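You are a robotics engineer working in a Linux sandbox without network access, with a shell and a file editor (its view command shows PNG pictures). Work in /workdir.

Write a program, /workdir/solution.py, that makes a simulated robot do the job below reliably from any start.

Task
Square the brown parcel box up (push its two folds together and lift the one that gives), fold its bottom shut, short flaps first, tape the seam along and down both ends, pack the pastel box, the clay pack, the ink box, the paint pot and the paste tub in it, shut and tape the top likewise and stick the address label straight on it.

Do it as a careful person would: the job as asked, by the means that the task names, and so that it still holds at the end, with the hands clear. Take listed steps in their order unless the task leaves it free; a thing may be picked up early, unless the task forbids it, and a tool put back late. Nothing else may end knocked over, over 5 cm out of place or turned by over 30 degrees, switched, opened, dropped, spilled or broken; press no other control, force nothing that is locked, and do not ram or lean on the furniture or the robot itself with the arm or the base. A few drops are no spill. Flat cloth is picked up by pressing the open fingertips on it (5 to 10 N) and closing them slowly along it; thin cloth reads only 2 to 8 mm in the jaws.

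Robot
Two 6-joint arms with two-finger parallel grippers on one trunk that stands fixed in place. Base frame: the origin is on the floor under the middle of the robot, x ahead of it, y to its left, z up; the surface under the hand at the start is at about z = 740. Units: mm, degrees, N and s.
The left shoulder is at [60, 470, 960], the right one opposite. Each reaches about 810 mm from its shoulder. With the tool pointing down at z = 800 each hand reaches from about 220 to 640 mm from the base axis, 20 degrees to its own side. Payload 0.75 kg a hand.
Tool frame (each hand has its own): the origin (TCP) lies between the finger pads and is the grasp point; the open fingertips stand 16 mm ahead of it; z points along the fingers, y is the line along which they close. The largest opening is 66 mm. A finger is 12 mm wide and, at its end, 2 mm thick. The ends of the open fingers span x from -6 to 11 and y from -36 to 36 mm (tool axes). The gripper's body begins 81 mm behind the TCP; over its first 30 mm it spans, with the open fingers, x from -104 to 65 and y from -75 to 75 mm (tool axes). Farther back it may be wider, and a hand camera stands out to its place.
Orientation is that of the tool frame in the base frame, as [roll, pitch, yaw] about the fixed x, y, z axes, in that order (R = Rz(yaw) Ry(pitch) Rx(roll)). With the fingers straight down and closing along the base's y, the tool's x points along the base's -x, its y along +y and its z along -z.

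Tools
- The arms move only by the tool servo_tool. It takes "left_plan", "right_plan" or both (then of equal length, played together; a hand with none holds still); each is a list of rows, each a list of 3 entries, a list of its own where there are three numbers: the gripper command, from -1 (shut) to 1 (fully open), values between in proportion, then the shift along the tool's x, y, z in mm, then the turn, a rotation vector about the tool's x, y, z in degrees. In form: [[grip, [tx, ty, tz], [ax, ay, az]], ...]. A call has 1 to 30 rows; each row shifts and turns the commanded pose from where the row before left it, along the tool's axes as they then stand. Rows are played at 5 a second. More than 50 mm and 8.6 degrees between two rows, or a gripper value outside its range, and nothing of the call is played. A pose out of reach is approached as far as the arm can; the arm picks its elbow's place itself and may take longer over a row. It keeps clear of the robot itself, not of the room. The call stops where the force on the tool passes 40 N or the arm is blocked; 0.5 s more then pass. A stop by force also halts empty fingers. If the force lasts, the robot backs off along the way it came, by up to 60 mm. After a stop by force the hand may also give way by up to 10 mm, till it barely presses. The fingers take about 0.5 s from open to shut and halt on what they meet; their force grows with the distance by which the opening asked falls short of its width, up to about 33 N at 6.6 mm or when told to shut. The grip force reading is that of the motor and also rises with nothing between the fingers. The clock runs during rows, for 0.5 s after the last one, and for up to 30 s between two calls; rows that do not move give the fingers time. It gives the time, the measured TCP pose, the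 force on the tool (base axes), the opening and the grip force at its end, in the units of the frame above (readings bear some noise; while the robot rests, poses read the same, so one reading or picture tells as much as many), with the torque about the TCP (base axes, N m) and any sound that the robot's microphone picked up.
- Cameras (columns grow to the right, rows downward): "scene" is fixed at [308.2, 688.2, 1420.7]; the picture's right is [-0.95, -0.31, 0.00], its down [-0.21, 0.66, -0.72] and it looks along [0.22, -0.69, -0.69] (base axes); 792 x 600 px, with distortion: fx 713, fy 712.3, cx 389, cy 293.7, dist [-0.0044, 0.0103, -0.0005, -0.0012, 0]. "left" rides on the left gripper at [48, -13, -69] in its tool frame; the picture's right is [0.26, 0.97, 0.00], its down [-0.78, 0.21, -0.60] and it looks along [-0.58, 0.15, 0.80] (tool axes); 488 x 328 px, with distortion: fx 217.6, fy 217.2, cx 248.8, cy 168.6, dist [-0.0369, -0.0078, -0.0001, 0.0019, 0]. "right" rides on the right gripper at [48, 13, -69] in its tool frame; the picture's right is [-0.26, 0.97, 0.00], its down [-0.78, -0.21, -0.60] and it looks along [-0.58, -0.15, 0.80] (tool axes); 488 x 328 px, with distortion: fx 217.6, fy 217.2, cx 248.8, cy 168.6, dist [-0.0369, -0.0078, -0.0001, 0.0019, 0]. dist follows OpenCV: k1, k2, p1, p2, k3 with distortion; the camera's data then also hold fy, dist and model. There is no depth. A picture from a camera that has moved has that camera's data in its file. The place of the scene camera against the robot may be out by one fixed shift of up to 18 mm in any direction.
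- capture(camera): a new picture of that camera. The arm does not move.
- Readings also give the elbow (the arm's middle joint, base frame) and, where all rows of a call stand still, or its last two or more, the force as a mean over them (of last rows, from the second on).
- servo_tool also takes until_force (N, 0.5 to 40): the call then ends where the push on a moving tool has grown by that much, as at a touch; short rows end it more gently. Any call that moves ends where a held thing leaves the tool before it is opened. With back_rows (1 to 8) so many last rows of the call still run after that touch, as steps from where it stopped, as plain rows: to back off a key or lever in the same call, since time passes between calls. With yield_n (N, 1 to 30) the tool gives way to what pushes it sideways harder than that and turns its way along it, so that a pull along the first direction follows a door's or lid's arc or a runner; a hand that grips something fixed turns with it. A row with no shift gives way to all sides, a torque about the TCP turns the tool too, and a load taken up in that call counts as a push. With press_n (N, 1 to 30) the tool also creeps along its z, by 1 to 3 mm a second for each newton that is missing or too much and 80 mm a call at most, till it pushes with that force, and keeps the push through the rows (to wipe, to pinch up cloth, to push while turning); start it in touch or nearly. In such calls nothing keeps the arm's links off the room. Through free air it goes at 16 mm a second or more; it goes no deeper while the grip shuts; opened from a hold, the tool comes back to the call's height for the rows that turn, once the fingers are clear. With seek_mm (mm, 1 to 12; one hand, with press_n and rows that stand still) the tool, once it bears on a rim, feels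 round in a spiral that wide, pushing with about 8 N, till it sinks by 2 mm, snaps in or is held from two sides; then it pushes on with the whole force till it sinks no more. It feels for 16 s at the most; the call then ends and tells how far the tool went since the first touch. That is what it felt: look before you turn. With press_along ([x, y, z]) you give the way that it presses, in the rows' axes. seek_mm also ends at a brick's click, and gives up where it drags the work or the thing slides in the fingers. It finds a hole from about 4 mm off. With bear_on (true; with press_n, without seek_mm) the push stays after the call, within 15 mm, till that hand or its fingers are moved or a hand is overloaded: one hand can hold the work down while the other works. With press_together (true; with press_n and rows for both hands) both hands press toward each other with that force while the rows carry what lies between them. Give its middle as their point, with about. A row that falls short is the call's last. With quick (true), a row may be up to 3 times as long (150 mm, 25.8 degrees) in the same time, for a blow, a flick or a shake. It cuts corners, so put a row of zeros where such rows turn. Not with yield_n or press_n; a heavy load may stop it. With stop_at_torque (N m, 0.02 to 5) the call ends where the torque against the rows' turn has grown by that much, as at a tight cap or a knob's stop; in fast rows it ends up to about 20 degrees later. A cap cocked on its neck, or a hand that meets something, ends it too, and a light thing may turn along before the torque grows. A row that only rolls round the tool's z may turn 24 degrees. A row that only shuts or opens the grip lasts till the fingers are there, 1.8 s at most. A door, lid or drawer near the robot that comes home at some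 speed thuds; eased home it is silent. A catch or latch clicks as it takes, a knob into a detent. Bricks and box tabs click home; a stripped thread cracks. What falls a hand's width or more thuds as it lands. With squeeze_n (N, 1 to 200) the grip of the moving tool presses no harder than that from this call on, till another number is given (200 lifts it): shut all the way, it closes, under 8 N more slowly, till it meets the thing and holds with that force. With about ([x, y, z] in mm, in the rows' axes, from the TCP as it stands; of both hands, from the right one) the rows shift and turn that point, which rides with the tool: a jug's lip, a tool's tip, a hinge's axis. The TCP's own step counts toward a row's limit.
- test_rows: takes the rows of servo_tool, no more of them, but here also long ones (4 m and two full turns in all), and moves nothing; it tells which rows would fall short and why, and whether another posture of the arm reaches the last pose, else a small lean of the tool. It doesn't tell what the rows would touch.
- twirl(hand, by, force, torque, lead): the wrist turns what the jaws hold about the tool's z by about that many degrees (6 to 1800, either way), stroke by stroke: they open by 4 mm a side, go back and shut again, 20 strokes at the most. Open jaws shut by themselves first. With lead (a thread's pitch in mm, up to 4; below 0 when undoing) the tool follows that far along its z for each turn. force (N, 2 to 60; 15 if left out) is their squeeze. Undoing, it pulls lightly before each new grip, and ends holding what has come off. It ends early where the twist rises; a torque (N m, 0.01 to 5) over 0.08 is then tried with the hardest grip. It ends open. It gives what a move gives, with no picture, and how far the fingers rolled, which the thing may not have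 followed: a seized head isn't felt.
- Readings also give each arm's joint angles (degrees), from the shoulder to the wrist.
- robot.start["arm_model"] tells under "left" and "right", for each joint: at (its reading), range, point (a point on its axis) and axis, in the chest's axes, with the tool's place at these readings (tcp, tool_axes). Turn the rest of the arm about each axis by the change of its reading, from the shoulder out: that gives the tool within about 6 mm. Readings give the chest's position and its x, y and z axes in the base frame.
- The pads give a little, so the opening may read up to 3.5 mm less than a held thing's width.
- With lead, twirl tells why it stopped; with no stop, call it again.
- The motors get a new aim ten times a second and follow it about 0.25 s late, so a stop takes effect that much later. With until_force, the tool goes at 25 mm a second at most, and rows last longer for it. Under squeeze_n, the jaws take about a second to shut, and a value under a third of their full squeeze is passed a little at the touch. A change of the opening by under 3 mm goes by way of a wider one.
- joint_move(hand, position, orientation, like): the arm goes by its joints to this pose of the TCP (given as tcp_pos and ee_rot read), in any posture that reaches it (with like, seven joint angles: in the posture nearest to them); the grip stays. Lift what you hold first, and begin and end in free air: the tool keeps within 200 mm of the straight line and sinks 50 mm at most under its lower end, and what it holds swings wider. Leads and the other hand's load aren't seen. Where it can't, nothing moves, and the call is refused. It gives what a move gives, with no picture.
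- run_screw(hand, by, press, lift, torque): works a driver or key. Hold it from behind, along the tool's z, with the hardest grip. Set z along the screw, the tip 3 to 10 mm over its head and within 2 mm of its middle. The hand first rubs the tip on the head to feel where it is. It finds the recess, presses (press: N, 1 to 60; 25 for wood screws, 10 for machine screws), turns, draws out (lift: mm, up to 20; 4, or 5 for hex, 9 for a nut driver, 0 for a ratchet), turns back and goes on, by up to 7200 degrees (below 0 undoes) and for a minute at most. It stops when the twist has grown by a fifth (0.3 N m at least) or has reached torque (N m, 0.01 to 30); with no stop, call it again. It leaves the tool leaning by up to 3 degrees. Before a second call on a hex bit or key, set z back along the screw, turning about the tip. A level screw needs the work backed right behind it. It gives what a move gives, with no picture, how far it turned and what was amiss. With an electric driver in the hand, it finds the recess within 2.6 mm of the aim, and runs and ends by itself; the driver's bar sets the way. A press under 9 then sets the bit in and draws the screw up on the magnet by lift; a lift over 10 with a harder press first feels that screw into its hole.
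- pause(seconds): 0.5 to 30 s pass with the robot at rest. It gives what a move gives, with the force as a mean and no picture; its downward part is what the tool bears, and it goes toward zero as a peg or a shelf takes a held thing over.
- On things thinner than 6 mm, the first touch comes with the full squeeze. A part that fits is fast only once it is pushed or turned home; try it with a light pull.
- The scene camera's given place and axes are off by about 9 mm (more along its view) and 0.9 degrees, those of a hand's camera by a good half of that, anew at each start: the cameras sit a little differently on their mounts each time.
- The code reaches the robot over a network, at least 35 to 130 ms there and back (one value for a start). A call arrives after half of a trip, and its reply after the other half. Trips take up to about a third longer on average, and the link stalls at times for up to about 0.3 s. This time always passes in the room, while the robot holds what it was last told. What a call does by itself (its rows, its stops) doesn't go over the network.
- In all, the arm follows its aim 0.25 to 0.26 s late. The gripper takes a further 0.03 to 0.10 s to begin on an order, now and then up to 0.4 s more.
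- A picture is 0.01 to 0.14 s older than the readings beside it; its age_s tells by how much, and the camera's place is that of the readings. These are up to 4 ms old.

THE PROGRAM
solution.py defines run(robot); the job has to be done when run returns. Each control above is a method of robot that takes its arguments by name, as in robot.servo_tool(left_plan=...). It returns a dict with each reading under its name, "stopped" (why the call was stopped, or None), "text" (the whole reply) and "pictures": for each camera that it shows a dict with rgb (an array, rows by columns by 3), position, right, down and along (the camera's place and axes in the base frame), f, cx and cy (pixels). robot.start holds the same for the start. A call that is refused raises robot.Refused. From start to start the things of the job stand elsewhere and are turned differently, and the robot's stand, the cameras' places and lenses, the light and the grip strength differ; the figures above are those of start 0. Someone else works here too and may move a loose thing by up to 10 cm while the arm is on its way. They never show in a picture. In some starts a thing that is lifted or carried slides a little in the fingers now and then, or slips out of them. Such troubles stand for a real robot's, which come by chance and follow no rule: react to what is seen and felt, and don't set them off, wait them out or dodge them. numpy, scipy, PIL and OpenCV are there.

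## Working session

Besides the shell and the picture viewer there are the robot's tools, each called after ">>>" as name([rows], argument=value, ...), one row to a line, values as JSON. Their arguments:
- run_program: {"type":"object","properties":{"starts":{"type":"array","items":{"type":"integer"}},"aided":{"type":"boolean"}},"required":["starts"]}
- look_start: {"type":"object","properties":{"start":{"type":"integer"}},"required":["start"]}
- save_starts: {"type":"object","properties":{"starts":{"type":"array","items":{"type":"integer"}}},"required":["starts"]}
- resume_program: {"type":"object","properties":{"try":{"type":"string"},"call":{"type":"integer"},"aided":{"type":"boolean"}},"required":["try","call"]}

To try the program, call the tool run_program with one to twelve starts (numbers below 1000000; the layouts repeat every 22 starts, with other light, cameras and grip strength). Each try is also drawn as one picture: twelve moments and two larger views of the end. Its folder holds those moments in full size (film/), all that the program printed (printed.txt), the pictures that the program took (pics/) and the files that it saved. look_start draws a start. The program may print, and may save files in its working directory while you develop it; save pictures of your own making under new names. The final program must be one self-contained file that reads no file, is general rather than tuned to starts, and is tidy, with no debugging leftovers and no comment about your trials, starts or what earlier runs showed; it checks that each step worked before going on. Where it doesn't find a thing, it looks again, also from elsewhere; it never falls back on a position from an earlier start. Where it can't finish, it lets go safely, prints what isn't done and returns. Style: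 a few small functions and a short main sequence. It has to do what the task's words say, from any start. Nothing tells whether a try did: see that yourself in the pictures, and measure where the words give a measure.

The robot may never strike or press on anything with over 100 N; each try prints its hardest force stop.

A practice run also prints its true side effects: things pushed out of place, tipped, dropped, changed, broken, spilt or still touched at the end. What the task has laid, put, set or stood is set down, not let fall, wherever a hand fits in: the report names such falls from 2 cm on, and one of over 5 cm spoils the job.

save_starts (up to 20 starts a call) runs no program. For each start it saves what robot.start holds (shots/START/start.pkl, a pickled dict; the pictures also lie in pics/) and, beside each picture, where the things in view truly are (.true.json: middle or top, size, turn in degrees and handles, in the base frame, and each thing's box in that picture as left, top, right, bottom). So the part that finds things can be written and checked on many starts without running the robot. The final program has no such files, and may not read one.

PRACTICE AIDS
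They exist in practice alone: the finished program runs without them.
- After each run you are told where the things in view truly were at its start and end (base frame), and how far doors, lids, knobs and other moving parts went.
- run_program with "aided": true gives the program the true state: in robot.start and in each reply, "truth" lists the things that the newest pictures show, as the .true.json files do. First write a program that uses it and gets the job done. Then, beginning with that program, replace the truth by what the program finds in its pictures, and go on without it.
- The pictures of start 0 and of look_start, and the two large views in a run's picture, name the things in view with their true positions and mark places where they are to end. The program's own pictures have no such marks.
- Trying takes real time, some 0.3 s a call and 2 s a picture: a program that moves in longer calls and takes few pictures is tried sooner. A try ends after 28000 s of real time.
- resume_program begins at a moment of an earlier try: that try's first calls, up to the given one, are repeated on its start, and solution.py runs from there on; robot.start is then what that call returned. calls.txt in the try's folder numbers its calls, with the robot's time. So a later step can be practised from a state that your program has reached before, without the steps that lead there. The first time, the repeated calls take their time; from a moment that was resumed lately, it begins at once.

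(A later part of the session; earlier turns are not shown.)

View /workdir/v/b.png

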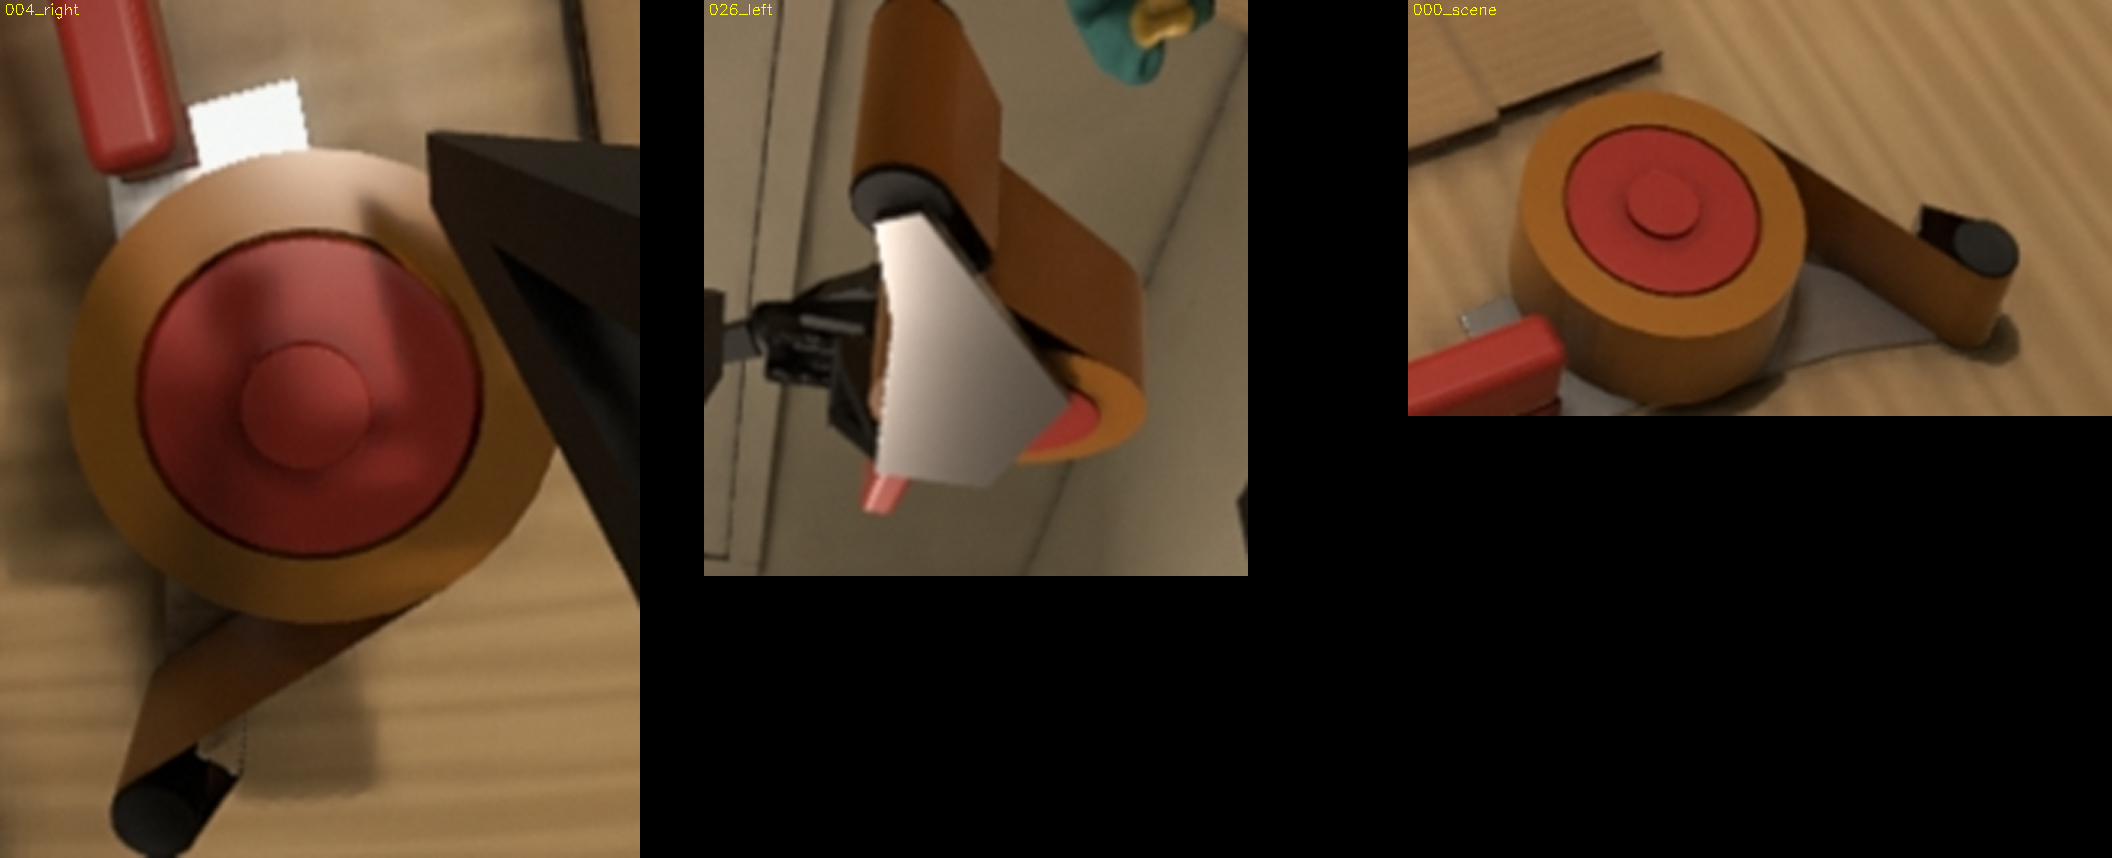

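```bash
cd /workdir; ls; cat lib0.py; cat lib1.py
```

```text
__pycache__
cam.py
dry.py
fitf.py
fitk.py
kin.py
last.sh
layouts.pkl
lg.sh
lib0.py
lib1.py
mont.py
pics
runs
shots
solution.py
start0
tab.py
v
import numpy as np, cv2, math, pickle, os
from scipy.spatial.transform import Rotation as Rot
np.set_printoptions(precision=1,suppress=True,linewidth=160)
def rv(v): return Rot.from_rotvec(np.radians(v)).as_matrix()
def Rz(a): return rv([0,0,a])
def Ry(a): return rv([0,a,0])
def Rx(a): return rv([a,0,0])
def logd(R): return np.degrees(Rot.from_matrix(R).as_rotvec())
def V(*a): return np.array(a,float)
def unit(v): v=np.asarray(v,float); return v/np.linalg.norm(v)
DOWN=np.diag([-1.,1,-1])
def frame(z,y=None,x=None):
    z=unit(z)
    if y is not None:
        y=unit(np.asarray(y,float)-z*np.dot(y,z)); x=np.cross(y,z)
    else:
        x=unit(np.asarray(x,float)-z*np.dot(x,z)); y=np.cross(z,x)
    return np.array([x,y,z]).T
def pose(r,h): return np.array(r[h+'_tcp_pos'],float),Rot.from_euler('xyz',r[h+'_ee_rot'],degrees=True).as_matrix()
SH={'left':V(60,470,960),'right':V(60,-470,960)}
LO=V(-175,-104,2,-175,-105,-175);HI=V(175,70,178,175,126,175)
def chain(h,q):
    s=-1 if h=='left' else 1
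    R1=Rz(s*q[0]);R2=R1@Ry(q[1]);el=SH[h]+R2@V(59.55,0,300)
    R3=R2@Ry(q[2]);w=el+R3@V(0,0,300);R4=R3@Rz(s*q[3]);R5=R4@Ry(q[4]);R6=R5@Rz(s*q[5])
    return el,w,w+R6@V(0,0,199.8),R6
def fk(h,q): return chain(h,q)[2:]
def ik(h,p,R,flip=False):
    s=-1 if h=='left' else 1
    w=np.asarray(p,float)-R[:,2]*199.8-SH[h]
    a=math.degrees(math.atan2(w[1],w[0]));r=math.hypot(w[0],w[1]);d=np.linalg.norm(w)
    L1=math.hypot(59.55,300);b=math.degrees(math.atan2(59.55,300))
    c=(d*d-L1*L1-9e4)/(600*L1)
    if c>1: return None
    e=math.degrees(math.acos(c))
    q2=math.degrees(math.atan2(r,w[2])-math.atan2(300*math.sin(math.radians(e)),L1+300*c))-b
    q3=e+b
    M=(Rz(a)@Ry(q2+q3)).T@R
    q4=math.degrees(math.atan2(M[1,2],M[0,2]));q5=math.degrees(math.acos(np.clip(M[2,2],-1,1)));q6=math.degrees(math.atan2(M[2,1],-M[2,0]))
    if flip: q4,q5,q6=(q4+360)%360-180,-q5,(q6+360)%360-180
    return V(s*a,q2,q3,s*q4,q5,s*q6)
def reach(h,p,R): return np.linalg.norm(np.asarray(p,float)-R[:,2]*199.8-SH[h])
def joints(r,h): return np.delete(np.array(r[h+'_joint angles']),2)
class Bot:
    def __init__(s,robot,state=None):
        s.robot=robot;s.r=robot.start;s.n=0
        s.cmd={h:pose(s.r,h) for h in SH};s.g={h:1. for h in SH}
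        if state: s.cmd,s.g,s.n=pickle.load(open(f'/workdir/runs/{state[0]}/state.pkl','rb'))[state[1]]
        s.states={};s.hist=[]
    def done(s,r):
        s.n+=1
        if 'clock' in r: s.r=r
        s.last=r
        s.states[s.n]=(dict(s.cmd),dict(s.g),s.n);pickle.dump(s.states,open('state.pkl','wb'))
        s.hist.append((s.n,dict(s.cmd),{k:v for k,v in r.items() if k!='pictures'}));pickle.dump(s.hist,open('hist.pkl','wb'))
        return r
    def pose(s,h): return pose(s.r,h)
    def move(s,left=None,right=None,step=45,turn=8,**kw):
        ways={h:(w if isinstance(w,list) else [w]) for h,w in(('left',left),('right',right)) if w is not None}
        N=max(len(w) for w in ways.values());P={h:[] for h in ways};cur={h:(*s.cmd[h],s.g[h]) for h in ways}
        for i in range(N):
            tg={};n=1
            for h,w in ways.items():
                t=w[min(i,len(w)-1)];p,R,g=cur[h]
                q=p if t[0] is None else np.array(t[0],float);S=R if len(t)<2 or t[1] is None else t[1];g=t[2] if len(t)>2 else g
                tg[h]=(q,S,g);n=max(n,math.ceil(max(np.linalg.norm(q-p)/step,np.linalg.norm(logd(R.T@S))/turn)-1e-6))
            for h in ways:
                p,R,_=cur[h];q,S,g=tg[h];a=logd(R.T@S)
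                for k in range(1,n+1): P[h].append((p+(q-p)*k/n,R@rv(a*k/n),g))
                cur[h]=tg[h]
        M=len(next(iter(P.values())))
        for i in range(0,M,30):
            plans={};c0=dict(s.cmd)
            for h in ways:
                p,R=s.cmd[h];rows=[]
                for q,S,g in P[h][i:i+30]:
                    if reach(h,q,S)>604: print('OUT OF REACH',h,q,reach(h,q,S))
                    rows.append([float(g),(R.T@(q-p)).tolist(),logd(R.T@S).tolist()]);p,R=q,S
                plans[h+'_plan']=rows;s.cmd[h]=(p,R);s.g[h]=g
            r=s.robot.servo_tool(**plans,**kw)
            if r['stopped']:
                print('  stopped:',r['stopped'] if 'as much as was asked' not in r['stopped'] else 'touch')
                import re
                m=re.search(r'row (\d+)',r['stopped'])
                for h in ways:
                    if "row's line" in r['stopped']:
                        k=i+int(m.group(1))-1;a=P[h][k-1] if k>i else c0[h];e=P[h][k];d=e[0]-a[0]
                        f=np.clip((pose(r,h)[0]-a[0])@d/max(d@d,1e-9),-9,1) if d@d>1e-6 else 0
                        s.cmd[h]=(a[0]+f*d,a[1]@rv(logd(a[1].T@e[1])*max(f,0)))
                    else: s.cmd[h]=pose(r,h)
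            s.done(r)
            if r['stopped']: break
        return r
    def grip(s,h,g,**kw): return s.move(**{h:(None,None,g)},**kw)
    def pic(s,c='scene'): return s.done(s.robot.capture(camera=c))['pictures'][c]
    def pause(s,t): return s.done(s.robot.pause(seconds=t))
    def jm(s,h,p,R,like=None):
        kw={} if like is None else {'like':np.insert(like,2,0).tolist()}
        r=s.robot.joint_move(hand=h,position=list(map(float,p)),orientation=Rot.from_matrix(R).as_euler('xyz',degrees=True).tolist(),**kw)
        s.cmd[h]=(np.array(p,float),R);return s.done(r)
    def truth(s): return {t['name'].replace('brown parcel ',''):t for t in s.last.get('truth',s.r.get('truth',[]))} if hasattr(s,'last') else {t['name'].replace('brown parcel ',''):t for t in s.r.get('truth',[])}
    def show(s,tag,hands='lr'):
        o=f'#{s.n} {tag} t{s.r["clock"]:.0f}'
        for h in SH:
            if h[0] in hands:
                p,R=s.pose(h);o+=f' {h[0]}:{p.round().astype(int)} e{(p-s.cmd[h][0]).round().astype(int)} F{np.round(s.r[h+"_contact_force"]).astype(int)} w{s.r[h+"_width"]:.0f}'
        T=s.truth()
        if 'box' in T: b=T['box'];o+=f' | box{[int(x) for x in b["centre"]]} y{b["yaw"]:.0f} t{b["tilt"]}'
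        for k,t in sorted(T.items()):
            if k.startswith('box ') and 'now' in t: o+=' '+''.join(w[0] for w in k.split()[1:3])+f'{t["now"]:.0f}'
        print(o)
import builtins
_log=open('log.txt','w',buffering=1) if os.path.basename(os.getcwd())!='workdir' else None
def print(*a): builtins.print(*a,file=_log)
import numpy as np, cv2, math, pickle, os, re, builtins, copy
from scipy.spatial.transform import Rotation as Rot
np.set_printoptions(precision=1,suppress=True,linewidth=200)
from lib0 import rv,Rz,Ry,Rx,logd,V,unit,DOWN,frame,pose,SH,LO,HI,chain,fk,ik,reach,joints,print
X,Y,Z=np.eye(3)
def cosd(a): return math.cos(math.radians(a))
def sind(a): return math.sin(math.radians(a))
def grav(h,q):
    el,w,p,R=chain(h,q);a=np.cross(Z,unit((w-SH[h])*[1,1,0]));s=-1 if h=='left' else 1
    c=w+R[:,2]*100;f=(el+w)/2;u=(SH[h]+el)/2;G=V(0,0,-9.81e-3)
    t=lambda o,ax,ms:sum(np.cross(x-o,G*m)@ax for x,m in ms)
    return t(SH[h],a,[(c,.9),(f,.9),(u,.8)]),t(w,unit(w-el)*s,[(c,.9)])
def lead(h,q,way):
    g2,g4=grav(h,q)
    sag=V(0,.13*g2+.1,.33,.45*g4,0,0);fr=V(.11,.28+.065*abs(g2),.42,.2,.22,.2)
    return fr*way-sag
def wrap(a): return (np.asarray(a)+180)%360-180
def jac(h,q):
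    p,R=fk(h,q);J=np.zeros((6,6))
    for j in range(6):
        d=q.copy();d[j]+=.01;p2,R2=fk(h,d);J[:3,j]=(p2-p)/1000/np.radians(.01);J[3:,j]=logd(R2@R.T)/.01
    return J
STIFF=V(60,265,227,14,37,10)
def balls(h,q,g):
    el,w,p,R=chain(h,q);o=16.5*(g+1);s=-1 if h=='left' else 1
    B=[(0,k*(o+d),z,r) for k in(-1,1) for d,z,r in((1,10,6),(3,-4,9),(6,-20,14),(9,-42,22))]
    B+=[(0,y,-85,21) for y in(-60,-30,0,30,60)]+[(48,13*s,-69,16),(-10,0,-115,28),(-50,0,-118,22),(-82,0,-115,29),(0,0,-150,32),(0,0,-200,32)]
    B=np.array(B,float);P=np.c_[p+B[:,:3]@R.T,B[:,3]]
    return np.r_[P,[[*(w+(el-w)*t),30] for t in np.arange(.12,1.01,.11)]]
def gap(A,B): return (np.linalg.norm(A[:,None,:3]-B[None,:,:3],axis=2)-A[:,None,3]-B[None,:,3]).min()
def near(q,q0):
    alt=q+V(0,0,0,180,-2*q[4],180)
    c=[q0+wrap(x-q0) for x in(q,alt)]
    return min(c,key=lambda x:np.abs(x-q0).sum())
class Arm:
    def __init__(s,h,r):
        s.h=h;s.aim=pose(r,h);s.sent=pose(r,h);s.g=1.;s.way=np.zeros(6);s.trim=np.zeros(6);s.push=np.zeros(3);s.q=ik(h,*s.aim);s.j=joints(r,h)
    def row(s,p,R,g,push):
        q=ik(s.h,p,R)
        if q is None or reach(s.h,p,R)>604.5:
            print('OUT OF REACH',s.h,p,reach(s.h,p,R));q=s.q;P,S=p,R
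        else:
            dq=wrap(q-s.q);s.way=np.clip(s.way+dq/.15,-1,1);s.trim=s.trim*np.exp(-np.abs(dq).max()/25)
            extra=np.degrees(jac(s.h,q)[:3].T@push/STIFF) if np.any(push) else 0
            P,S=fk(s.h,q+lead(s.h,q,s.way)+s.trim+extra)
        p0,R0=s.sent;s.sent=(P,S);s.aim=(p,R);s.q=q;s.j=near(q,s.j);s.g=g;s.push=push
        return [float(g),(R0.T@(P-p0)).tolist(),logd(R0.T@S).tolist()]
def W(p=None,R=None,g=None,F=None): return (p,R,g,F)
class Wrap:
    def __init__(s,r): s._r=r;s.real=not isinstance(r,Dry)
    def __getattr__(s,k): return getattr(s._r,k)
class Dry:
    def __init__(s,n): s.start=pickle.load(open(f'/workdir/shots/{n}/start.pkl','rb'))
class Bot:
    def __init__(s,robot,state=None):
        robot=Wrap(robot);s.robot=robot;s.r=s.last=robot.start;s.n=0;s.mem={}
        if state: s.A,s.n,s.mem,s.r=pickle.load(open(f'/workdir/runs/{state[0]}/state.pkl','rb'))[state[1]]
        else: s.A={h:Arm(h,s.r) for h in SH}
        s.states={};s.hist=[]
        if state:
            old=pickle.load(open(f'/workdir/runs/{state[0]}/state.pkl','rb'));s.states={k:v for k,v in old.items() if k<=state[1]}
    def done(s,r):
        s.n+=1
        if 'clock' in r: s.r={k:v for k,v in r.items() if k!='pictures'}
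        s.last=r;s.keep()
        return r
    def keep(s):
        if not s.robot.real: return
        s.states[s.n]=copy.deepcopy((s.A,s.n,s.mem,s.r));pickle.dump(s.states,open('state.pkl','wb'))
    def pose(s,h): return pose(s.r,h)
    def aim(s,h): return s.A[h].aim
    def move(s,left=None,right=None,step=36,turn=6.5,**kw):
        ways={h:(w if isinstance(w,list) else [w]) for h,w in(('left',left),('right',right)) if w is not None}
        N=max(len(w) for w in ways.values());P={h:[] for h in ways};cur={h:(*s.A[h].aim,s.A[h].g,s.A[h].push) for h in ways}
        for i in range(N):
            tg={};n=1
            for h,w in ways.items():
                t=tuple(w[min(i,len(w)-1)])+(None,)*4
                tg[h]=tuple(c if x is None else (np.array(x,float) if k in(0,3) else x) for k,(c,x) in enumerate(zip(cur[h],t)))
                n=max(n,math.ceil(max(np.linalg.norm(tg[h][0]-cur[h][0])/step,np.linalg.norm(logd(cur[h][1].T@tg[h][1]))/turn,np.linalg.norm(tg[h][3]-cur[h][3])/3)-1e-6))
            for h in ways:
                p,R,_,F=cur[h];q,S,g,G=tg[h];a=logd(R.T@S)
                for k in range(1,n+1): P[h].append((p+(q-p)*k/n,R@rv(a*k/n),g,F+(G-F)*k/n))
                cur[h]=tg[h]
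        M=len(next(iter(P.values())))
        for i in range(0,M,30):
            plans={};trail={}
            for h in ways:
                a=s.A[h];trail[h]=[copy.copy(a)];plans[h+'_plan']=[]
                for t in P[h][i:i+30]: plans[h+'_plan'].append(a.row(*t));trail[h].append(copy.copy(a))
            s.check(trail)
            r=s.robot.servo_tool(**plans,**kw) if s.robot.real else s.fake();st=r['stopped']
            if 'out of reach' in r.get('text',''):
                print('  FELL SHORT:',re.search(r'.*out of reach.*',r['text']).group(0));s.done(r);raise RuntimeError('fell short')
            if st:
                print('  stopped:',st[:110] if 'as much as was asked' not in st else 'touch')
                k=int(re.search(r'row (\d+)',st).group(1)) if re.search(r'row (\d+)',st) else len(trail[h])-1
                for h in ways:
                    a=s.A[h]=trail[h][k];m=pose(r,h)
                    if "row's line" in st:
                        o=trail[h][k-1].sent;e=a.sent;d=e[0]-o[0]
                        f=np.clip((m[0]-o[0])@d/max(d@d,1e-9),-9,1) if d@d>1e-6 else 0
                        a.sent=(o[0]+f*d,o[1]@rv(logd(o[1].T@e[1])*max(f,0)))
                    else: a.sent=m
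                    a.aim=(m[0],a.aim[1]);a.push=np.zeros(3);q=ik(h,*a.aim);a.q=a.q if q is None else q
            s.done(r)
            if st: break
        return r
    def fake(s):
        r=dict(s.r);r['stopped']=None;r['text']=''
        for h,a in s.A.items(): r[h+'_tcp_pos']=list(a.aim[0]);r[h+'_ee_rot']=list(Rot.from_matrix(a.aim[1]).as_euler('xyz',degrees=True));r[h+'_joint angles']=list(np.insert(a.j,2,0))
        return r
    def check(s,trail):
        n=len(next(iter(trail.values())));worst={}
        for k in range(n):
            A={h:trail[h][k] if h in trail else s.A[h] for h in SH};B={h:balls(h,A[h].q,A[h].g) for h in SH}
            c={'arms':gap(*B.values())-15}
            for h in trail:
                j=A[h].j;m=np.minimum(j-LO,HI-j);c[f'{h} J{m.argmin()+1}']=m.min()-3;c[h+' table']=(B[h][8:,2]-B[h][8:,3]).min()-745
                if k: c[h+' fast']=22-np.abs(j-trail[h][k-1].j).max()
                P=B[h][B[h][:,0]-B[h][:,3]<175]
                if len(P): c[h+' stand']=(P[:,2]-P[:,3]).min()-845
            for key,v in c.items():
                if v<worst.get(key,(0,))[0]: worst[key]=(v,k)
        if worst: print(f'  WARN #{s.n+1}',{k:(round(float(v[0])),v[1]) for k,v in worst.items()})
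    def settle(s,*hands,tol=1.2,n=3):
        for i in range(n):
            W={}
            for h in hands:
                a=s.A[h];m=s.pose(h)
                if np.linalg.norm(m[0]-a.aim[0])<tol: continue
                e=wrap(a.q-ik(h,*m));big=np.abs(e)>.07
                back=big&(e*a.way<0.5*np.abs(e))
                a.trim=a.trim+np.clip(np.where(big,np.where(back,.6*e,e),0),-1.5,1.5);a.way=np.where(big,np.sign(e),a.way);W[h]=[(None,)]*2
            if not W: break
            s.move(**W)
    def grip(s,h,g,**kw): return s.move(**{h:(None,None,g)},**kw)
    def pic(s,c='scene'): return s.done(s.robot.capture(camera=c))['pictures'][c] if s.robot.real else s.done(s.fake()) and None
    def pause(s,t): return s.done(s.robot.pause(seconds=t) if s.robot.real else s.fake())
    def jm(s,h,p,R,like=None):
        kw={} if like is None else {'like':np.insert(like,2,0).tolist()}
        r=s.robot.joint_move(hand=h,position=list(map(float,p)),orientation=Rot.from_matrix(R).as_euler('xyz',degrees=True).tolist(),**kw) if s.robot.real else None
        a=s.A[h];a.aim=a.sent=(np.array(p,float),R);a.q=ik(h,*a.aim);a.trim=np.zeros(6);a.push=np.zeros(3)
        a.j=joints(r,h) if r else (a.q if like is None else near(a.q,np.array(like,float)));return s.done(r or s.fake())
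    def truth(s):
        T=s.mem.setdefault('T',{});new={t['name'].replace('brown parcel ',''):t for t in list(s.r.get('truth',[]))+list(s.last.get('truth',[]))};T.update(new);return new
    def show(s,tag,hands='lr'):
        o=f'#{s.n} {tag} t{s.r["clock"]:.0f}'
        for h in SH:
            if h[0] in hands:
                p,R=s.pose(h);o+=f' {h[0]}:{p.round().astype(int)} e{(p-s.A[h].aim[0]).round().astype(int)} F{np.round(s.r[h+"_contact_force"]).astype(int)} w{s.r[h+"_width"]:.0f}'
        T=s.truth()
        if 'box' in T: b=T['box'];o+=f' | box{[int(x) for x in b["centre"]]} y{b["yaw"]:.0f} t{b["tilt"]}'
        for k,t in sorted(T.items()):
            if k.startswith('box ') and 'now' in t and k not in('box back wall',): o+=' '+''.join(w[0] for w in k.split()[1:3])+f'{t["now"]:.0f}'
        print(re.sub(r'\[ +','[',re.sub(r'  +',' ',o)).replace(',',''))
```

```bash
cd /workdir; cat solution.py; cat dry.py; cat lg.sh; cat last.sh; cat cam.py; cat mont.py
```

```text
import sys,time; sys.path.insert(0,'/workdir')
from lib1 import *
be=38
G=np.array([[-cosd(be),0,sind(be)],[0,1,0],[-sind(be),0,-cosd(be)]]).T   # gun axes in tool
RO=G@V(192,-31,0)
def gun(p,lean,yaw=0):
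    Rg=Rz(yaw)@Ry(-lean)@np.array([-Z,X,-Y]).T
    R=Rg@G.T
    return np.array(p,float)-R@RO,R
def run(robot):
    b=Bot(robot,('028_start33',21))
    RL=frame([0.25,-.5,-1],x=[-1,1,0]);RL=Rz(-60)@Ry(-35)@DOWN
    b.move(left=([400,200,900],RL))
    b.move(left=([440,55,790],RL,1),right=gun([540,-110,820],30));b.settle('right');b.show('over');print(b.truth().get('red tape gun'),b.aim('right'))
    b.move(left=([440,55,755],RL),step=6);b.show('hold');b.pic('left');b.pic()
    b.move(right=gun([540,-110,755],30),step=6);b.show('down');b.pic('left');print(b.truth().get('red tape gun'))
    for x in (500,450,400):
        b.move(right=gun([x,-110,755],30),step=8);b.show(f'{x}');b.pic('left');print(b.truth().get('red tape gun'))
    b.pic()
    b.move(right=gun([370,-110,800],30),step=8);b.show('up');b.pic('left');b.pic()
import sys,importlib;sys.path.insert(0,'/workdir')
import lib1,solution
solution.run(lib1.Dry(int(sys.argv[1]) if len(sys.argv)>1 else 33))
#!/bin/bash
R=${1:-$(/workdir/last.sh)}
cat $R/log.txt | sed 's/ \(bb\|bt\|fb\|ft\|lb\|lt\|rb\|rt\)-\?[01]\b//g; s/ w66//g; s/ w0//g' | grep -v 'stopped: touch'
#!/bin/bash
ls -d /workdir/runs/* | sort | tail -1
import numpy as np, cv2, json
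def load(f):
    f=f[:-4] if f.endswith('.png') else f
    c=json.load(open(f+'.json'))
    c={k:(np.array(v,float) if isinstance(v,list) else v) for k,v in c.items()}
    c['rgb']=cv2.imread(f+'.png')[:,:,::-1].copy()
    return c
def axes(c): return np.array([c['right'],c['down'],c['along']],float)
def proj(c,P):
    q=(np.asarray(P,float)-c['position'])@axes(c).T
    z=np.maximum(q[...,2],1e-3)
    x,y=q[...,0]/z,q[...,1]/z
    k1,k2,p1,p2,k3=c['dist'];r2=np.minimum(x*x+y*y,3.0);d=1+k1*r2+k2*r2*r2+k3*r2**3
    return np.stack([c['f']*(x*d+2*p1*x*y+p2*(r2+2*x*x))+c['cx'],c['fy']*(y*d+p1*(r2+2*y*y)+2*p2*x*y)+c['cy']],-1)
def ray(c,uv):
    uv=np.asarray(uv,float)
    K=np.array([[c['f'],0,c['cx']],[0,c['fy'],c['cy']],[0,0,1]])
    n=cv2.undistortPoints(uv.reshape(-1,1,2),K,np.array(c['dist'],float)).reshape(-1,2)
    d=np.c_[n,np.ones(len(n))]@axes(c)
    return (d/np.linalg.norm(d,axis=1,keepdims=True)).reshape(uv.shape[:-1]+(3,))
def onz(c,uv,z):
    d=ray(c,uv); return c['position']+d*((z-c['position'][2])/d[...,2:])
def top(c,z,x0,x1,y0,y1,s=2,grid=50):
    # rows: x decreasing, cols: y decreasing
    X,Y=np.meshgrid(np.arange(x1,x0,-1/s),np.arange(y1,y0,-1/s),indexing='ij')
    uv=proj(c,np.stack([X,Y,np.full_like(X,z)],-1)).astype(np.float32)
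    im=cv2.remap(c['rgb'][:,:,::-1],uv[...,0],uv[...,1],cv2.INTER_CUBIC).copy()
    if grid:
        ov=im.copy()
        for x in range(int(np.ceil(x0/grid)*grid),int(x1),grid):
            r=int((x1-x)*s);cv2.line(ov,(0,r),(im.shape[1],r),(255,255,0),1);cv2.putText(im,str(x),(0,r-2),0,.4,(0,255,255));cv2.putText(ov,str(x),(0,r-2),0,.4,(0,255,255))
        for y in range(int(np.ceil(y0/grid)*grid),int(y1),grid):
            r=int((y1-y)*s);cv2.line(ov,(r,0),(r,im.shape[0]),(255,255,0),1);cv2.putText(im,str(y),(r+2,10),0,.4,(0,255,255));cv2.putText(ov,str(y),(r+2,10),0,.4,(0,255,255))
        im=cv2.addWeighted(im,.7,ov,.3,0)
    return im
import sys,cv2,numpy as np,glob,os
# mont.py out cols scale files...
out,cols,sc=sys.argv[1],int(sys.argv[2]),float(sys.argv[3])
ims=[]
for f in sys.argv[4:]:
    crop=None
    if ':' in f: f,c=f.split(':'); crop=[int(x) for x in c.split(',')]
    im=cv2.imread(f)
    if crop: im=im[crop[1]:crop[3],crop[0]:crop[2]]
    im=cv2.resize(im,None,fx=sc,fy=sc,interpolation=cv2.INTER_CUBIC if sc>1 else cv2.INTER_AREA)
    cv2.putText(im,os.path.basename(f)[:-4],(4,14),0,0.5,(0,255,255),1)
    ims.append(im)
H=max(i.shape[0] for i in ims);W=max(i.shape[1] for i in ims)
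rows=-(-len(ims)//cols)
M=np.zeros((rows*H,cols*W,3),np.uint8)
for k,i in enumerate(ims): M[k//cols*H:k//cols*H+i.shape[0],k%cols*W:k%cols*W+i.shape[1]]=i
cv2.imwrite(out,M)
```

>>> resume_program(try="028_start33", call=21, aided=true)

```text
start 33: the program ran to its end; ended at 52 s after 20 calls; force stops 0; side effects: pc carton left is still touched; pc carton left bottom is still touched; pc gun is still touched; picture: runs/029_start33/film.png
truly, at the start (base frame, mm): brown parcel box middle [465.0, -25.0, 742.0], turned -90.0 degrees; pastel box middle [524.0, 411.0, 757.0], turned 19.0 degrees; brown parcel box inside top [425.0, -25.0, 823.0], turned -90.0 degrees; clay pack middle [508.0, 320.0, 760.0], turned 19.0 degrees; ink box middle [529.0, 243.0, 773.0], turned 19.0 degrees; paint pot middle [607.0, 355.0, 769.0], turned 109.0 degrees; paste tub middle [619.0, 274.0, 764.0], turned 109.0 degrees; address label middle [679.0, -180.0, 815.0], turned -90.0 degrees; goods tray middle [550.0, 335.0, 745.0], turned 19.0 degrees; brown parcel box front bottom flap middle [379.0, -25.0, 742.0], turned to 0.0 degrees (shut 90.0, open 0.0); brown parcel box left bottom flap middle [383.0, 5.0, 748.0], turned to 0.0 degrees (shut 90.0, open 0.0); brown parcel box back bottom flap middle [379.0, -185.0, 751.0], turned to 0.0 degrees (shut 90.0, open 0.0); brown parcel box right bottom flap middle [383.0, -215.0, 745.0], turned to -0.0 degrees (shut 90.0, open 0.0); brown parcel box left wall middle [465.0, 5.0, 748.0], turned to 2.0 degrees (shut 90.0, open 0.0); brown parcel box back wall middle [465.0, -185.0, 751.0], turned to 178.0 degrees (shut 90.0, open 0.0); brown parcel box right wall middle [465.0, -215.0, 745.0], turned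 to 2.0 degrees (shut 90.0, open 0.0)
truly, at the end (base frame, mm): brown parcel box middle [469.0, -30.0, 742.0], turned -90.0 degrees; pastel box middle [524.0, 411.0, 757.0], turned 19.0 degrees; brown parcel box inside top [430.0, -30.0, 823.0], turned -90.0 degrees; clay pack middle [508.0, 320.0, 760.0], turned 19.0 degrees; ink box middle [529.0, 243.0, 773.0], turned 19.0 degrees; paint pot middle [607.0, 355.0, 769.0], turned 109.0 degrees; paste tub middle [619.0, 274.0, 764.0], turned 109.0 degrees; address label middle [679.0, -180.0, 815.0], turned -90.0 degrees; brown parcel box left wall middle [470.0, 0.0, 748.0], turned to 2.0 degrees (shut 90.0, open 0.0); brown parcel box left bottom flap middle [387.0, 1.0, 748.0], turned to 0.2 degrees (shut 90.0, open 0.0); red tape gun middle [341.0, -113.0, 934.0], turned 1.0 degrees; brown parcel box front bottom flap middle [383.0, -29.0, 742.0], turned to 0.1 degrees (shut 90.0, open 0.0); brown parcel box left top flap middle [552.0, 0.0, 748.0], turned to 0.0 degrees (shut 90.0, open 0.0); brown parcel box front top flap middle [556.0, -30.0, 742.0], turned to 0.0 degrees (shut 90.0, open 0.0); brown parcel box back wall middle [469.0, -190.0, 751.0], turned to 178.0 degrees (shut 90.0, open 0.0); brown parcel box back bottom flap middle [382.0, -189.0, 751.0], turned to 0.4 degrees (shut 90.0, open 0.0)
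truly, parts that move: brown parcel box front bottom flap turns from 90 (shut) to 0 (open) degrees: 0 at the start, 0 to 0.1 on the way, 0.1 at the end; brown parcel box left bottom flap turns from 90 (shut) to 0 (open) degrees: 0 at the start, 0 to 0.2 on the way, 0.2 at the end; brown parcel box back bottom flap turns from 90 (shut) to 0 (open) degrees: 0 at the start, 0 to 0.4 on the way, 0.4 at the end; brown parcel box right bottom flap turns from 90 (shut) to 0 (open) degrees: -0 at the start, -0 to -0 on the way, -0 at the end; brown parcel box left wall turns from 90 (shut) to 0 (open) degrees: 2 at the start, 2 to 2 on the way, 2 at the end; brown parcel box back wall turns from 90 (shut) to 0 (open) degrees: 178 at the start, 178 to 178 on the way, 178 at the end; brown parcel box right wall turns from 90 (shut) to 0 (open) degrees: 2 at the start, 2 to 2 on the way, 2 at the end; brown parcel box left top flap turns from 90 (shut) to 0 (open) degrees: 0 at the start, 0 to 0 on the way, 0 at the end
```

View /workdir/start0/pics/000_scene.png

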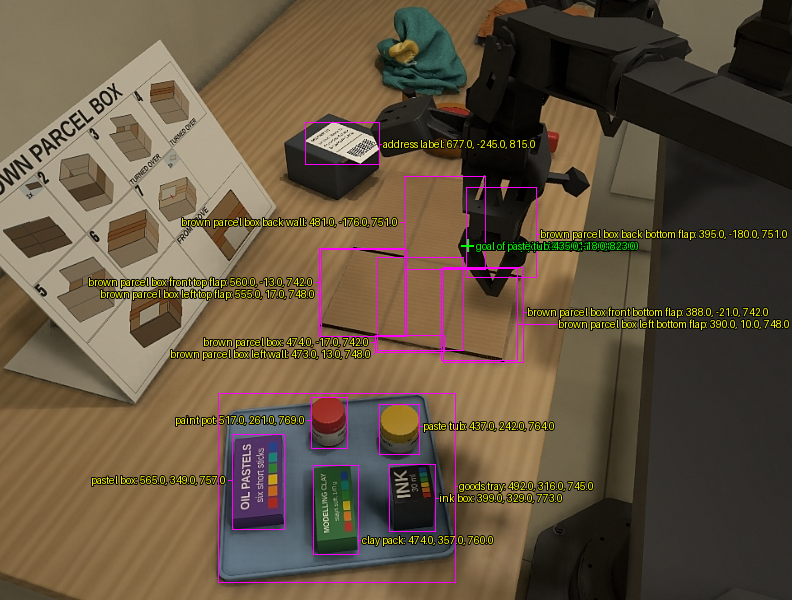

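```bash
cd /workdir; ./lg.sh; ls runs/029_start33/pics | tail -20; tail -25 runs/029_start33/calls.txt; cat runs/029_start33/printed.txt | tail -5
```

```text
  WARN #22 {'left fast': (0, 9)}
#26 over t38 l:[438 54 791] e[-2 0 1] F[-2 3 3] r:[472 -110 1004] e[1 0 2] F[0 1 -2] w22 lw2
{'name': 'red tape gun', 'centre': [512.0, -109.0, 962.0], 'size': [307.0, 125.0, 58.0], 'yaw': 3.0, 'tilt': 91, 'foot_top_z': [797.0, 1127.0], 'handles': [[452.0, -112.0, 1035.0]]} (array([ 470.8, -110. , 1001.8]), array([[-0.4,  0.9,  0.3],
       [ 0.6, -0. ,  0.8],
       [ 0.7,  0.5, -0.5]]))
#27 hold t40 l:[442 51 765] e[2 -4 10] F[-5 5 11] r:[472 -110 1003] e[1 0 1] F[0 0 -2] w22 lw2
#30 down t43 l:[443 50 765] e[3 -5 10] F[-4 4 10] r:[473 -108 949] e[3 2 12] F[0 0 8] w22 | box[469 -29 742] y-90 t0 lw2
{'name': 'red tape gun', 'centre': [515.0, -106.0, 911.0], 'size': [307.0, 125.0, 58.0], 'yaw': 3.0, 'tilt': 91, 'foot_top_z': [748.0, 1075.0], 'handles': [[451.0, -109.0, 981.0]]}
#32 500 t45 l:[443 50 765] e[3 -5 10] F[-5 4 11] r:[434 -110 948] e[3 0 11] F[4 2 2] w22 | box[469 -29 742] y-90 t0 lw2
{'name': 'red tape gun', 'centre': [477.0, -108.0, 911.0], 'size': [307.0, 125.0, 58.0], 'yaw': 3.0, 'tilt': 90, 'foot_top_z': [748.0, 1074.0], 'handles': [[412.0, -111.0, 981.0]]}
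#34 450 t47 l:[443 50 764] e[3 -5 9] F[-4 4 10] r:[386 -110 947] e[5 0 10] F[4 1 2] w22 | box[469 -29 742] y-90 t0 lw2
{'name': 'red tape gun', 'centre': [428.0, -108.0, 911.0], 'size': [307.0, 125.0, 58.0], 'yaw': 4.0, 'tilt': 91, 'foot_top_z': [748.0, 1074.0], 'handles': [[363.0, -112.0, 980.0]]}
#36 400 t49 l:[443 50 764] e[3 -5 9] F[-4 5 10] r:[334 -109 945] e[4 1 8] F[4 2 3] w22 | box[469 -30 742] y-90 t0 lw2
{'name': 'red tape gun', 'centre': [378.0, -107.0, 910.0], 'size': [307.0, 125.0, 58.0], 'yaw': 3.0, 'tilt': 90, 'foot_top_z': [748.0, 1073.0], 'handles': [[312.0, -111.0, 979.0]]}
#39 up t52 l:[443 50 764] e[3 -5 9] F[-3 4 10] r:[301 -112 974] e[0 -2 -8] F[4 3 -4] w22 | box[469 -30 742] y-90 t0 lw2
027_left.json
027_left.png
036_left.json
036_left.png
037_scene.json
037_scene.png
039_left.json
039_left.png
041_left.json
041_left.png
044_left.json
044_left.png
046_left.json
046_left.png
047_scene.json
047_scene.png
049_left.json
049_left.png
050_scene.json
050_scene.png
17 27.3 s servo_tool
18 28.9 s pause
19 29.1 s capture
20 29.3 s capture
21 29.6 s capture
22 32.2 s servo_tool
23 34.5 s servo_tool
24 35.5 s servo_tool
25 36.7 s servo_tool
26 37.7 s servo_tool
27 39.6 s servo_tool
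28 39.8 s capture
29 39.9 s capture
30 42.8 s servo_tool
31 43.0 s capture
32 44.6 s servo_tool
33 44.8 s capture
34 46.9 s servo_tool
35 47.0 s capture
36 49.1 s servo_tool
37 49.3 s capture
38 49.5 s capture
39 51.6 s servo_tool
40 51.7 s capture
41 51.9 s capture
```

View /workdir/runs/029_start33/film.png

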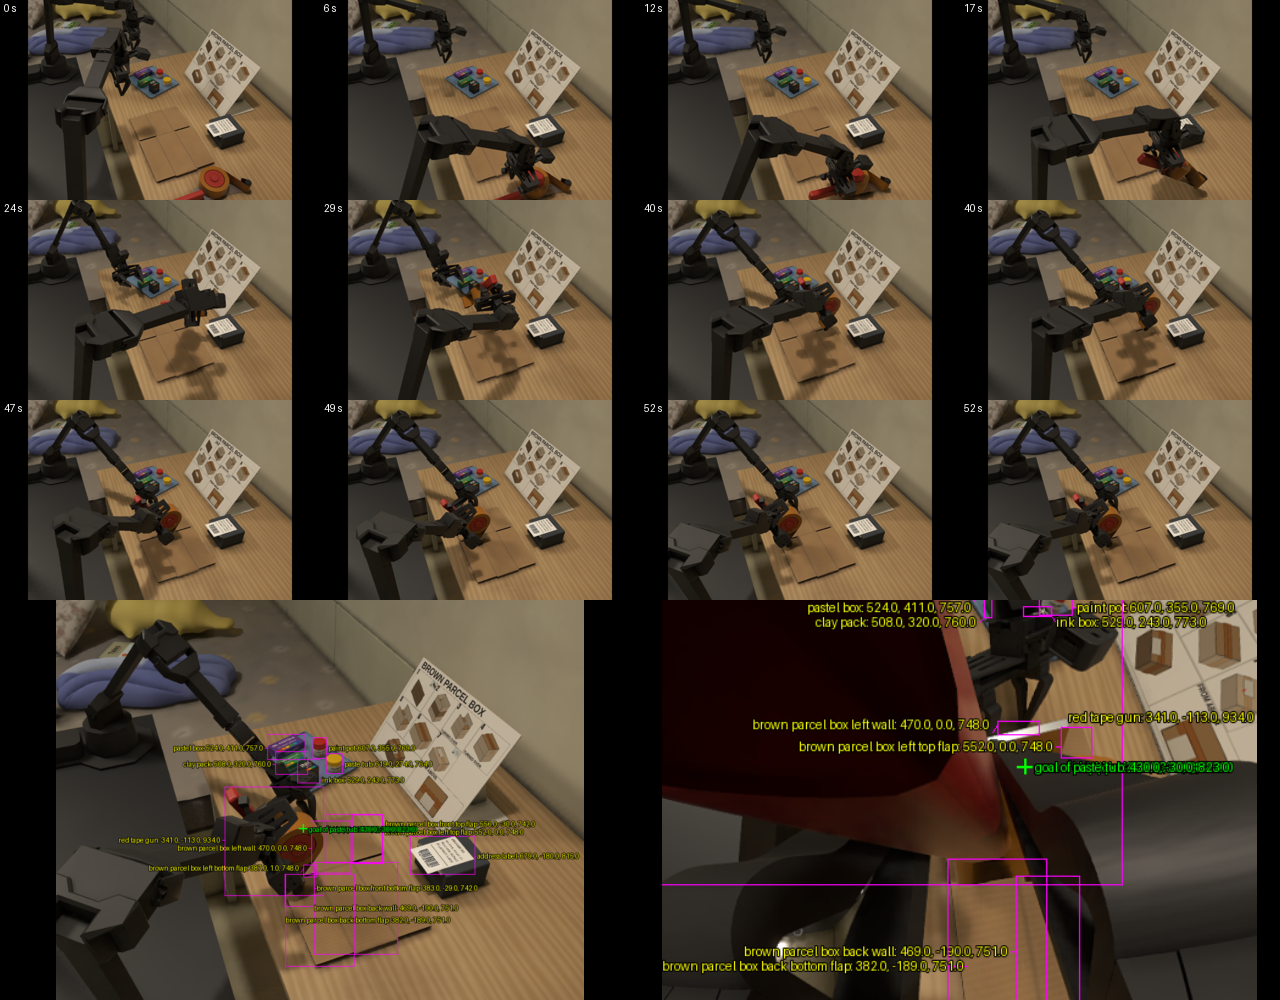

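```bash
cd /workdir; P=runs/029_start33/pics; python3 mont.py v/a.png 3 1.0 $P/036_left.png $P/039_left.png $P/041_left.png $P/044_left.png $P/046_left.png $P/049_left.png; python3 mont.py v/b.png 3 1.6 $P/037_scene.png:300,80,600,380 $P/047_scene.png:300,80,600,380 $P/050_scene.png:300,80,600,380
```

```text
(no output)
```

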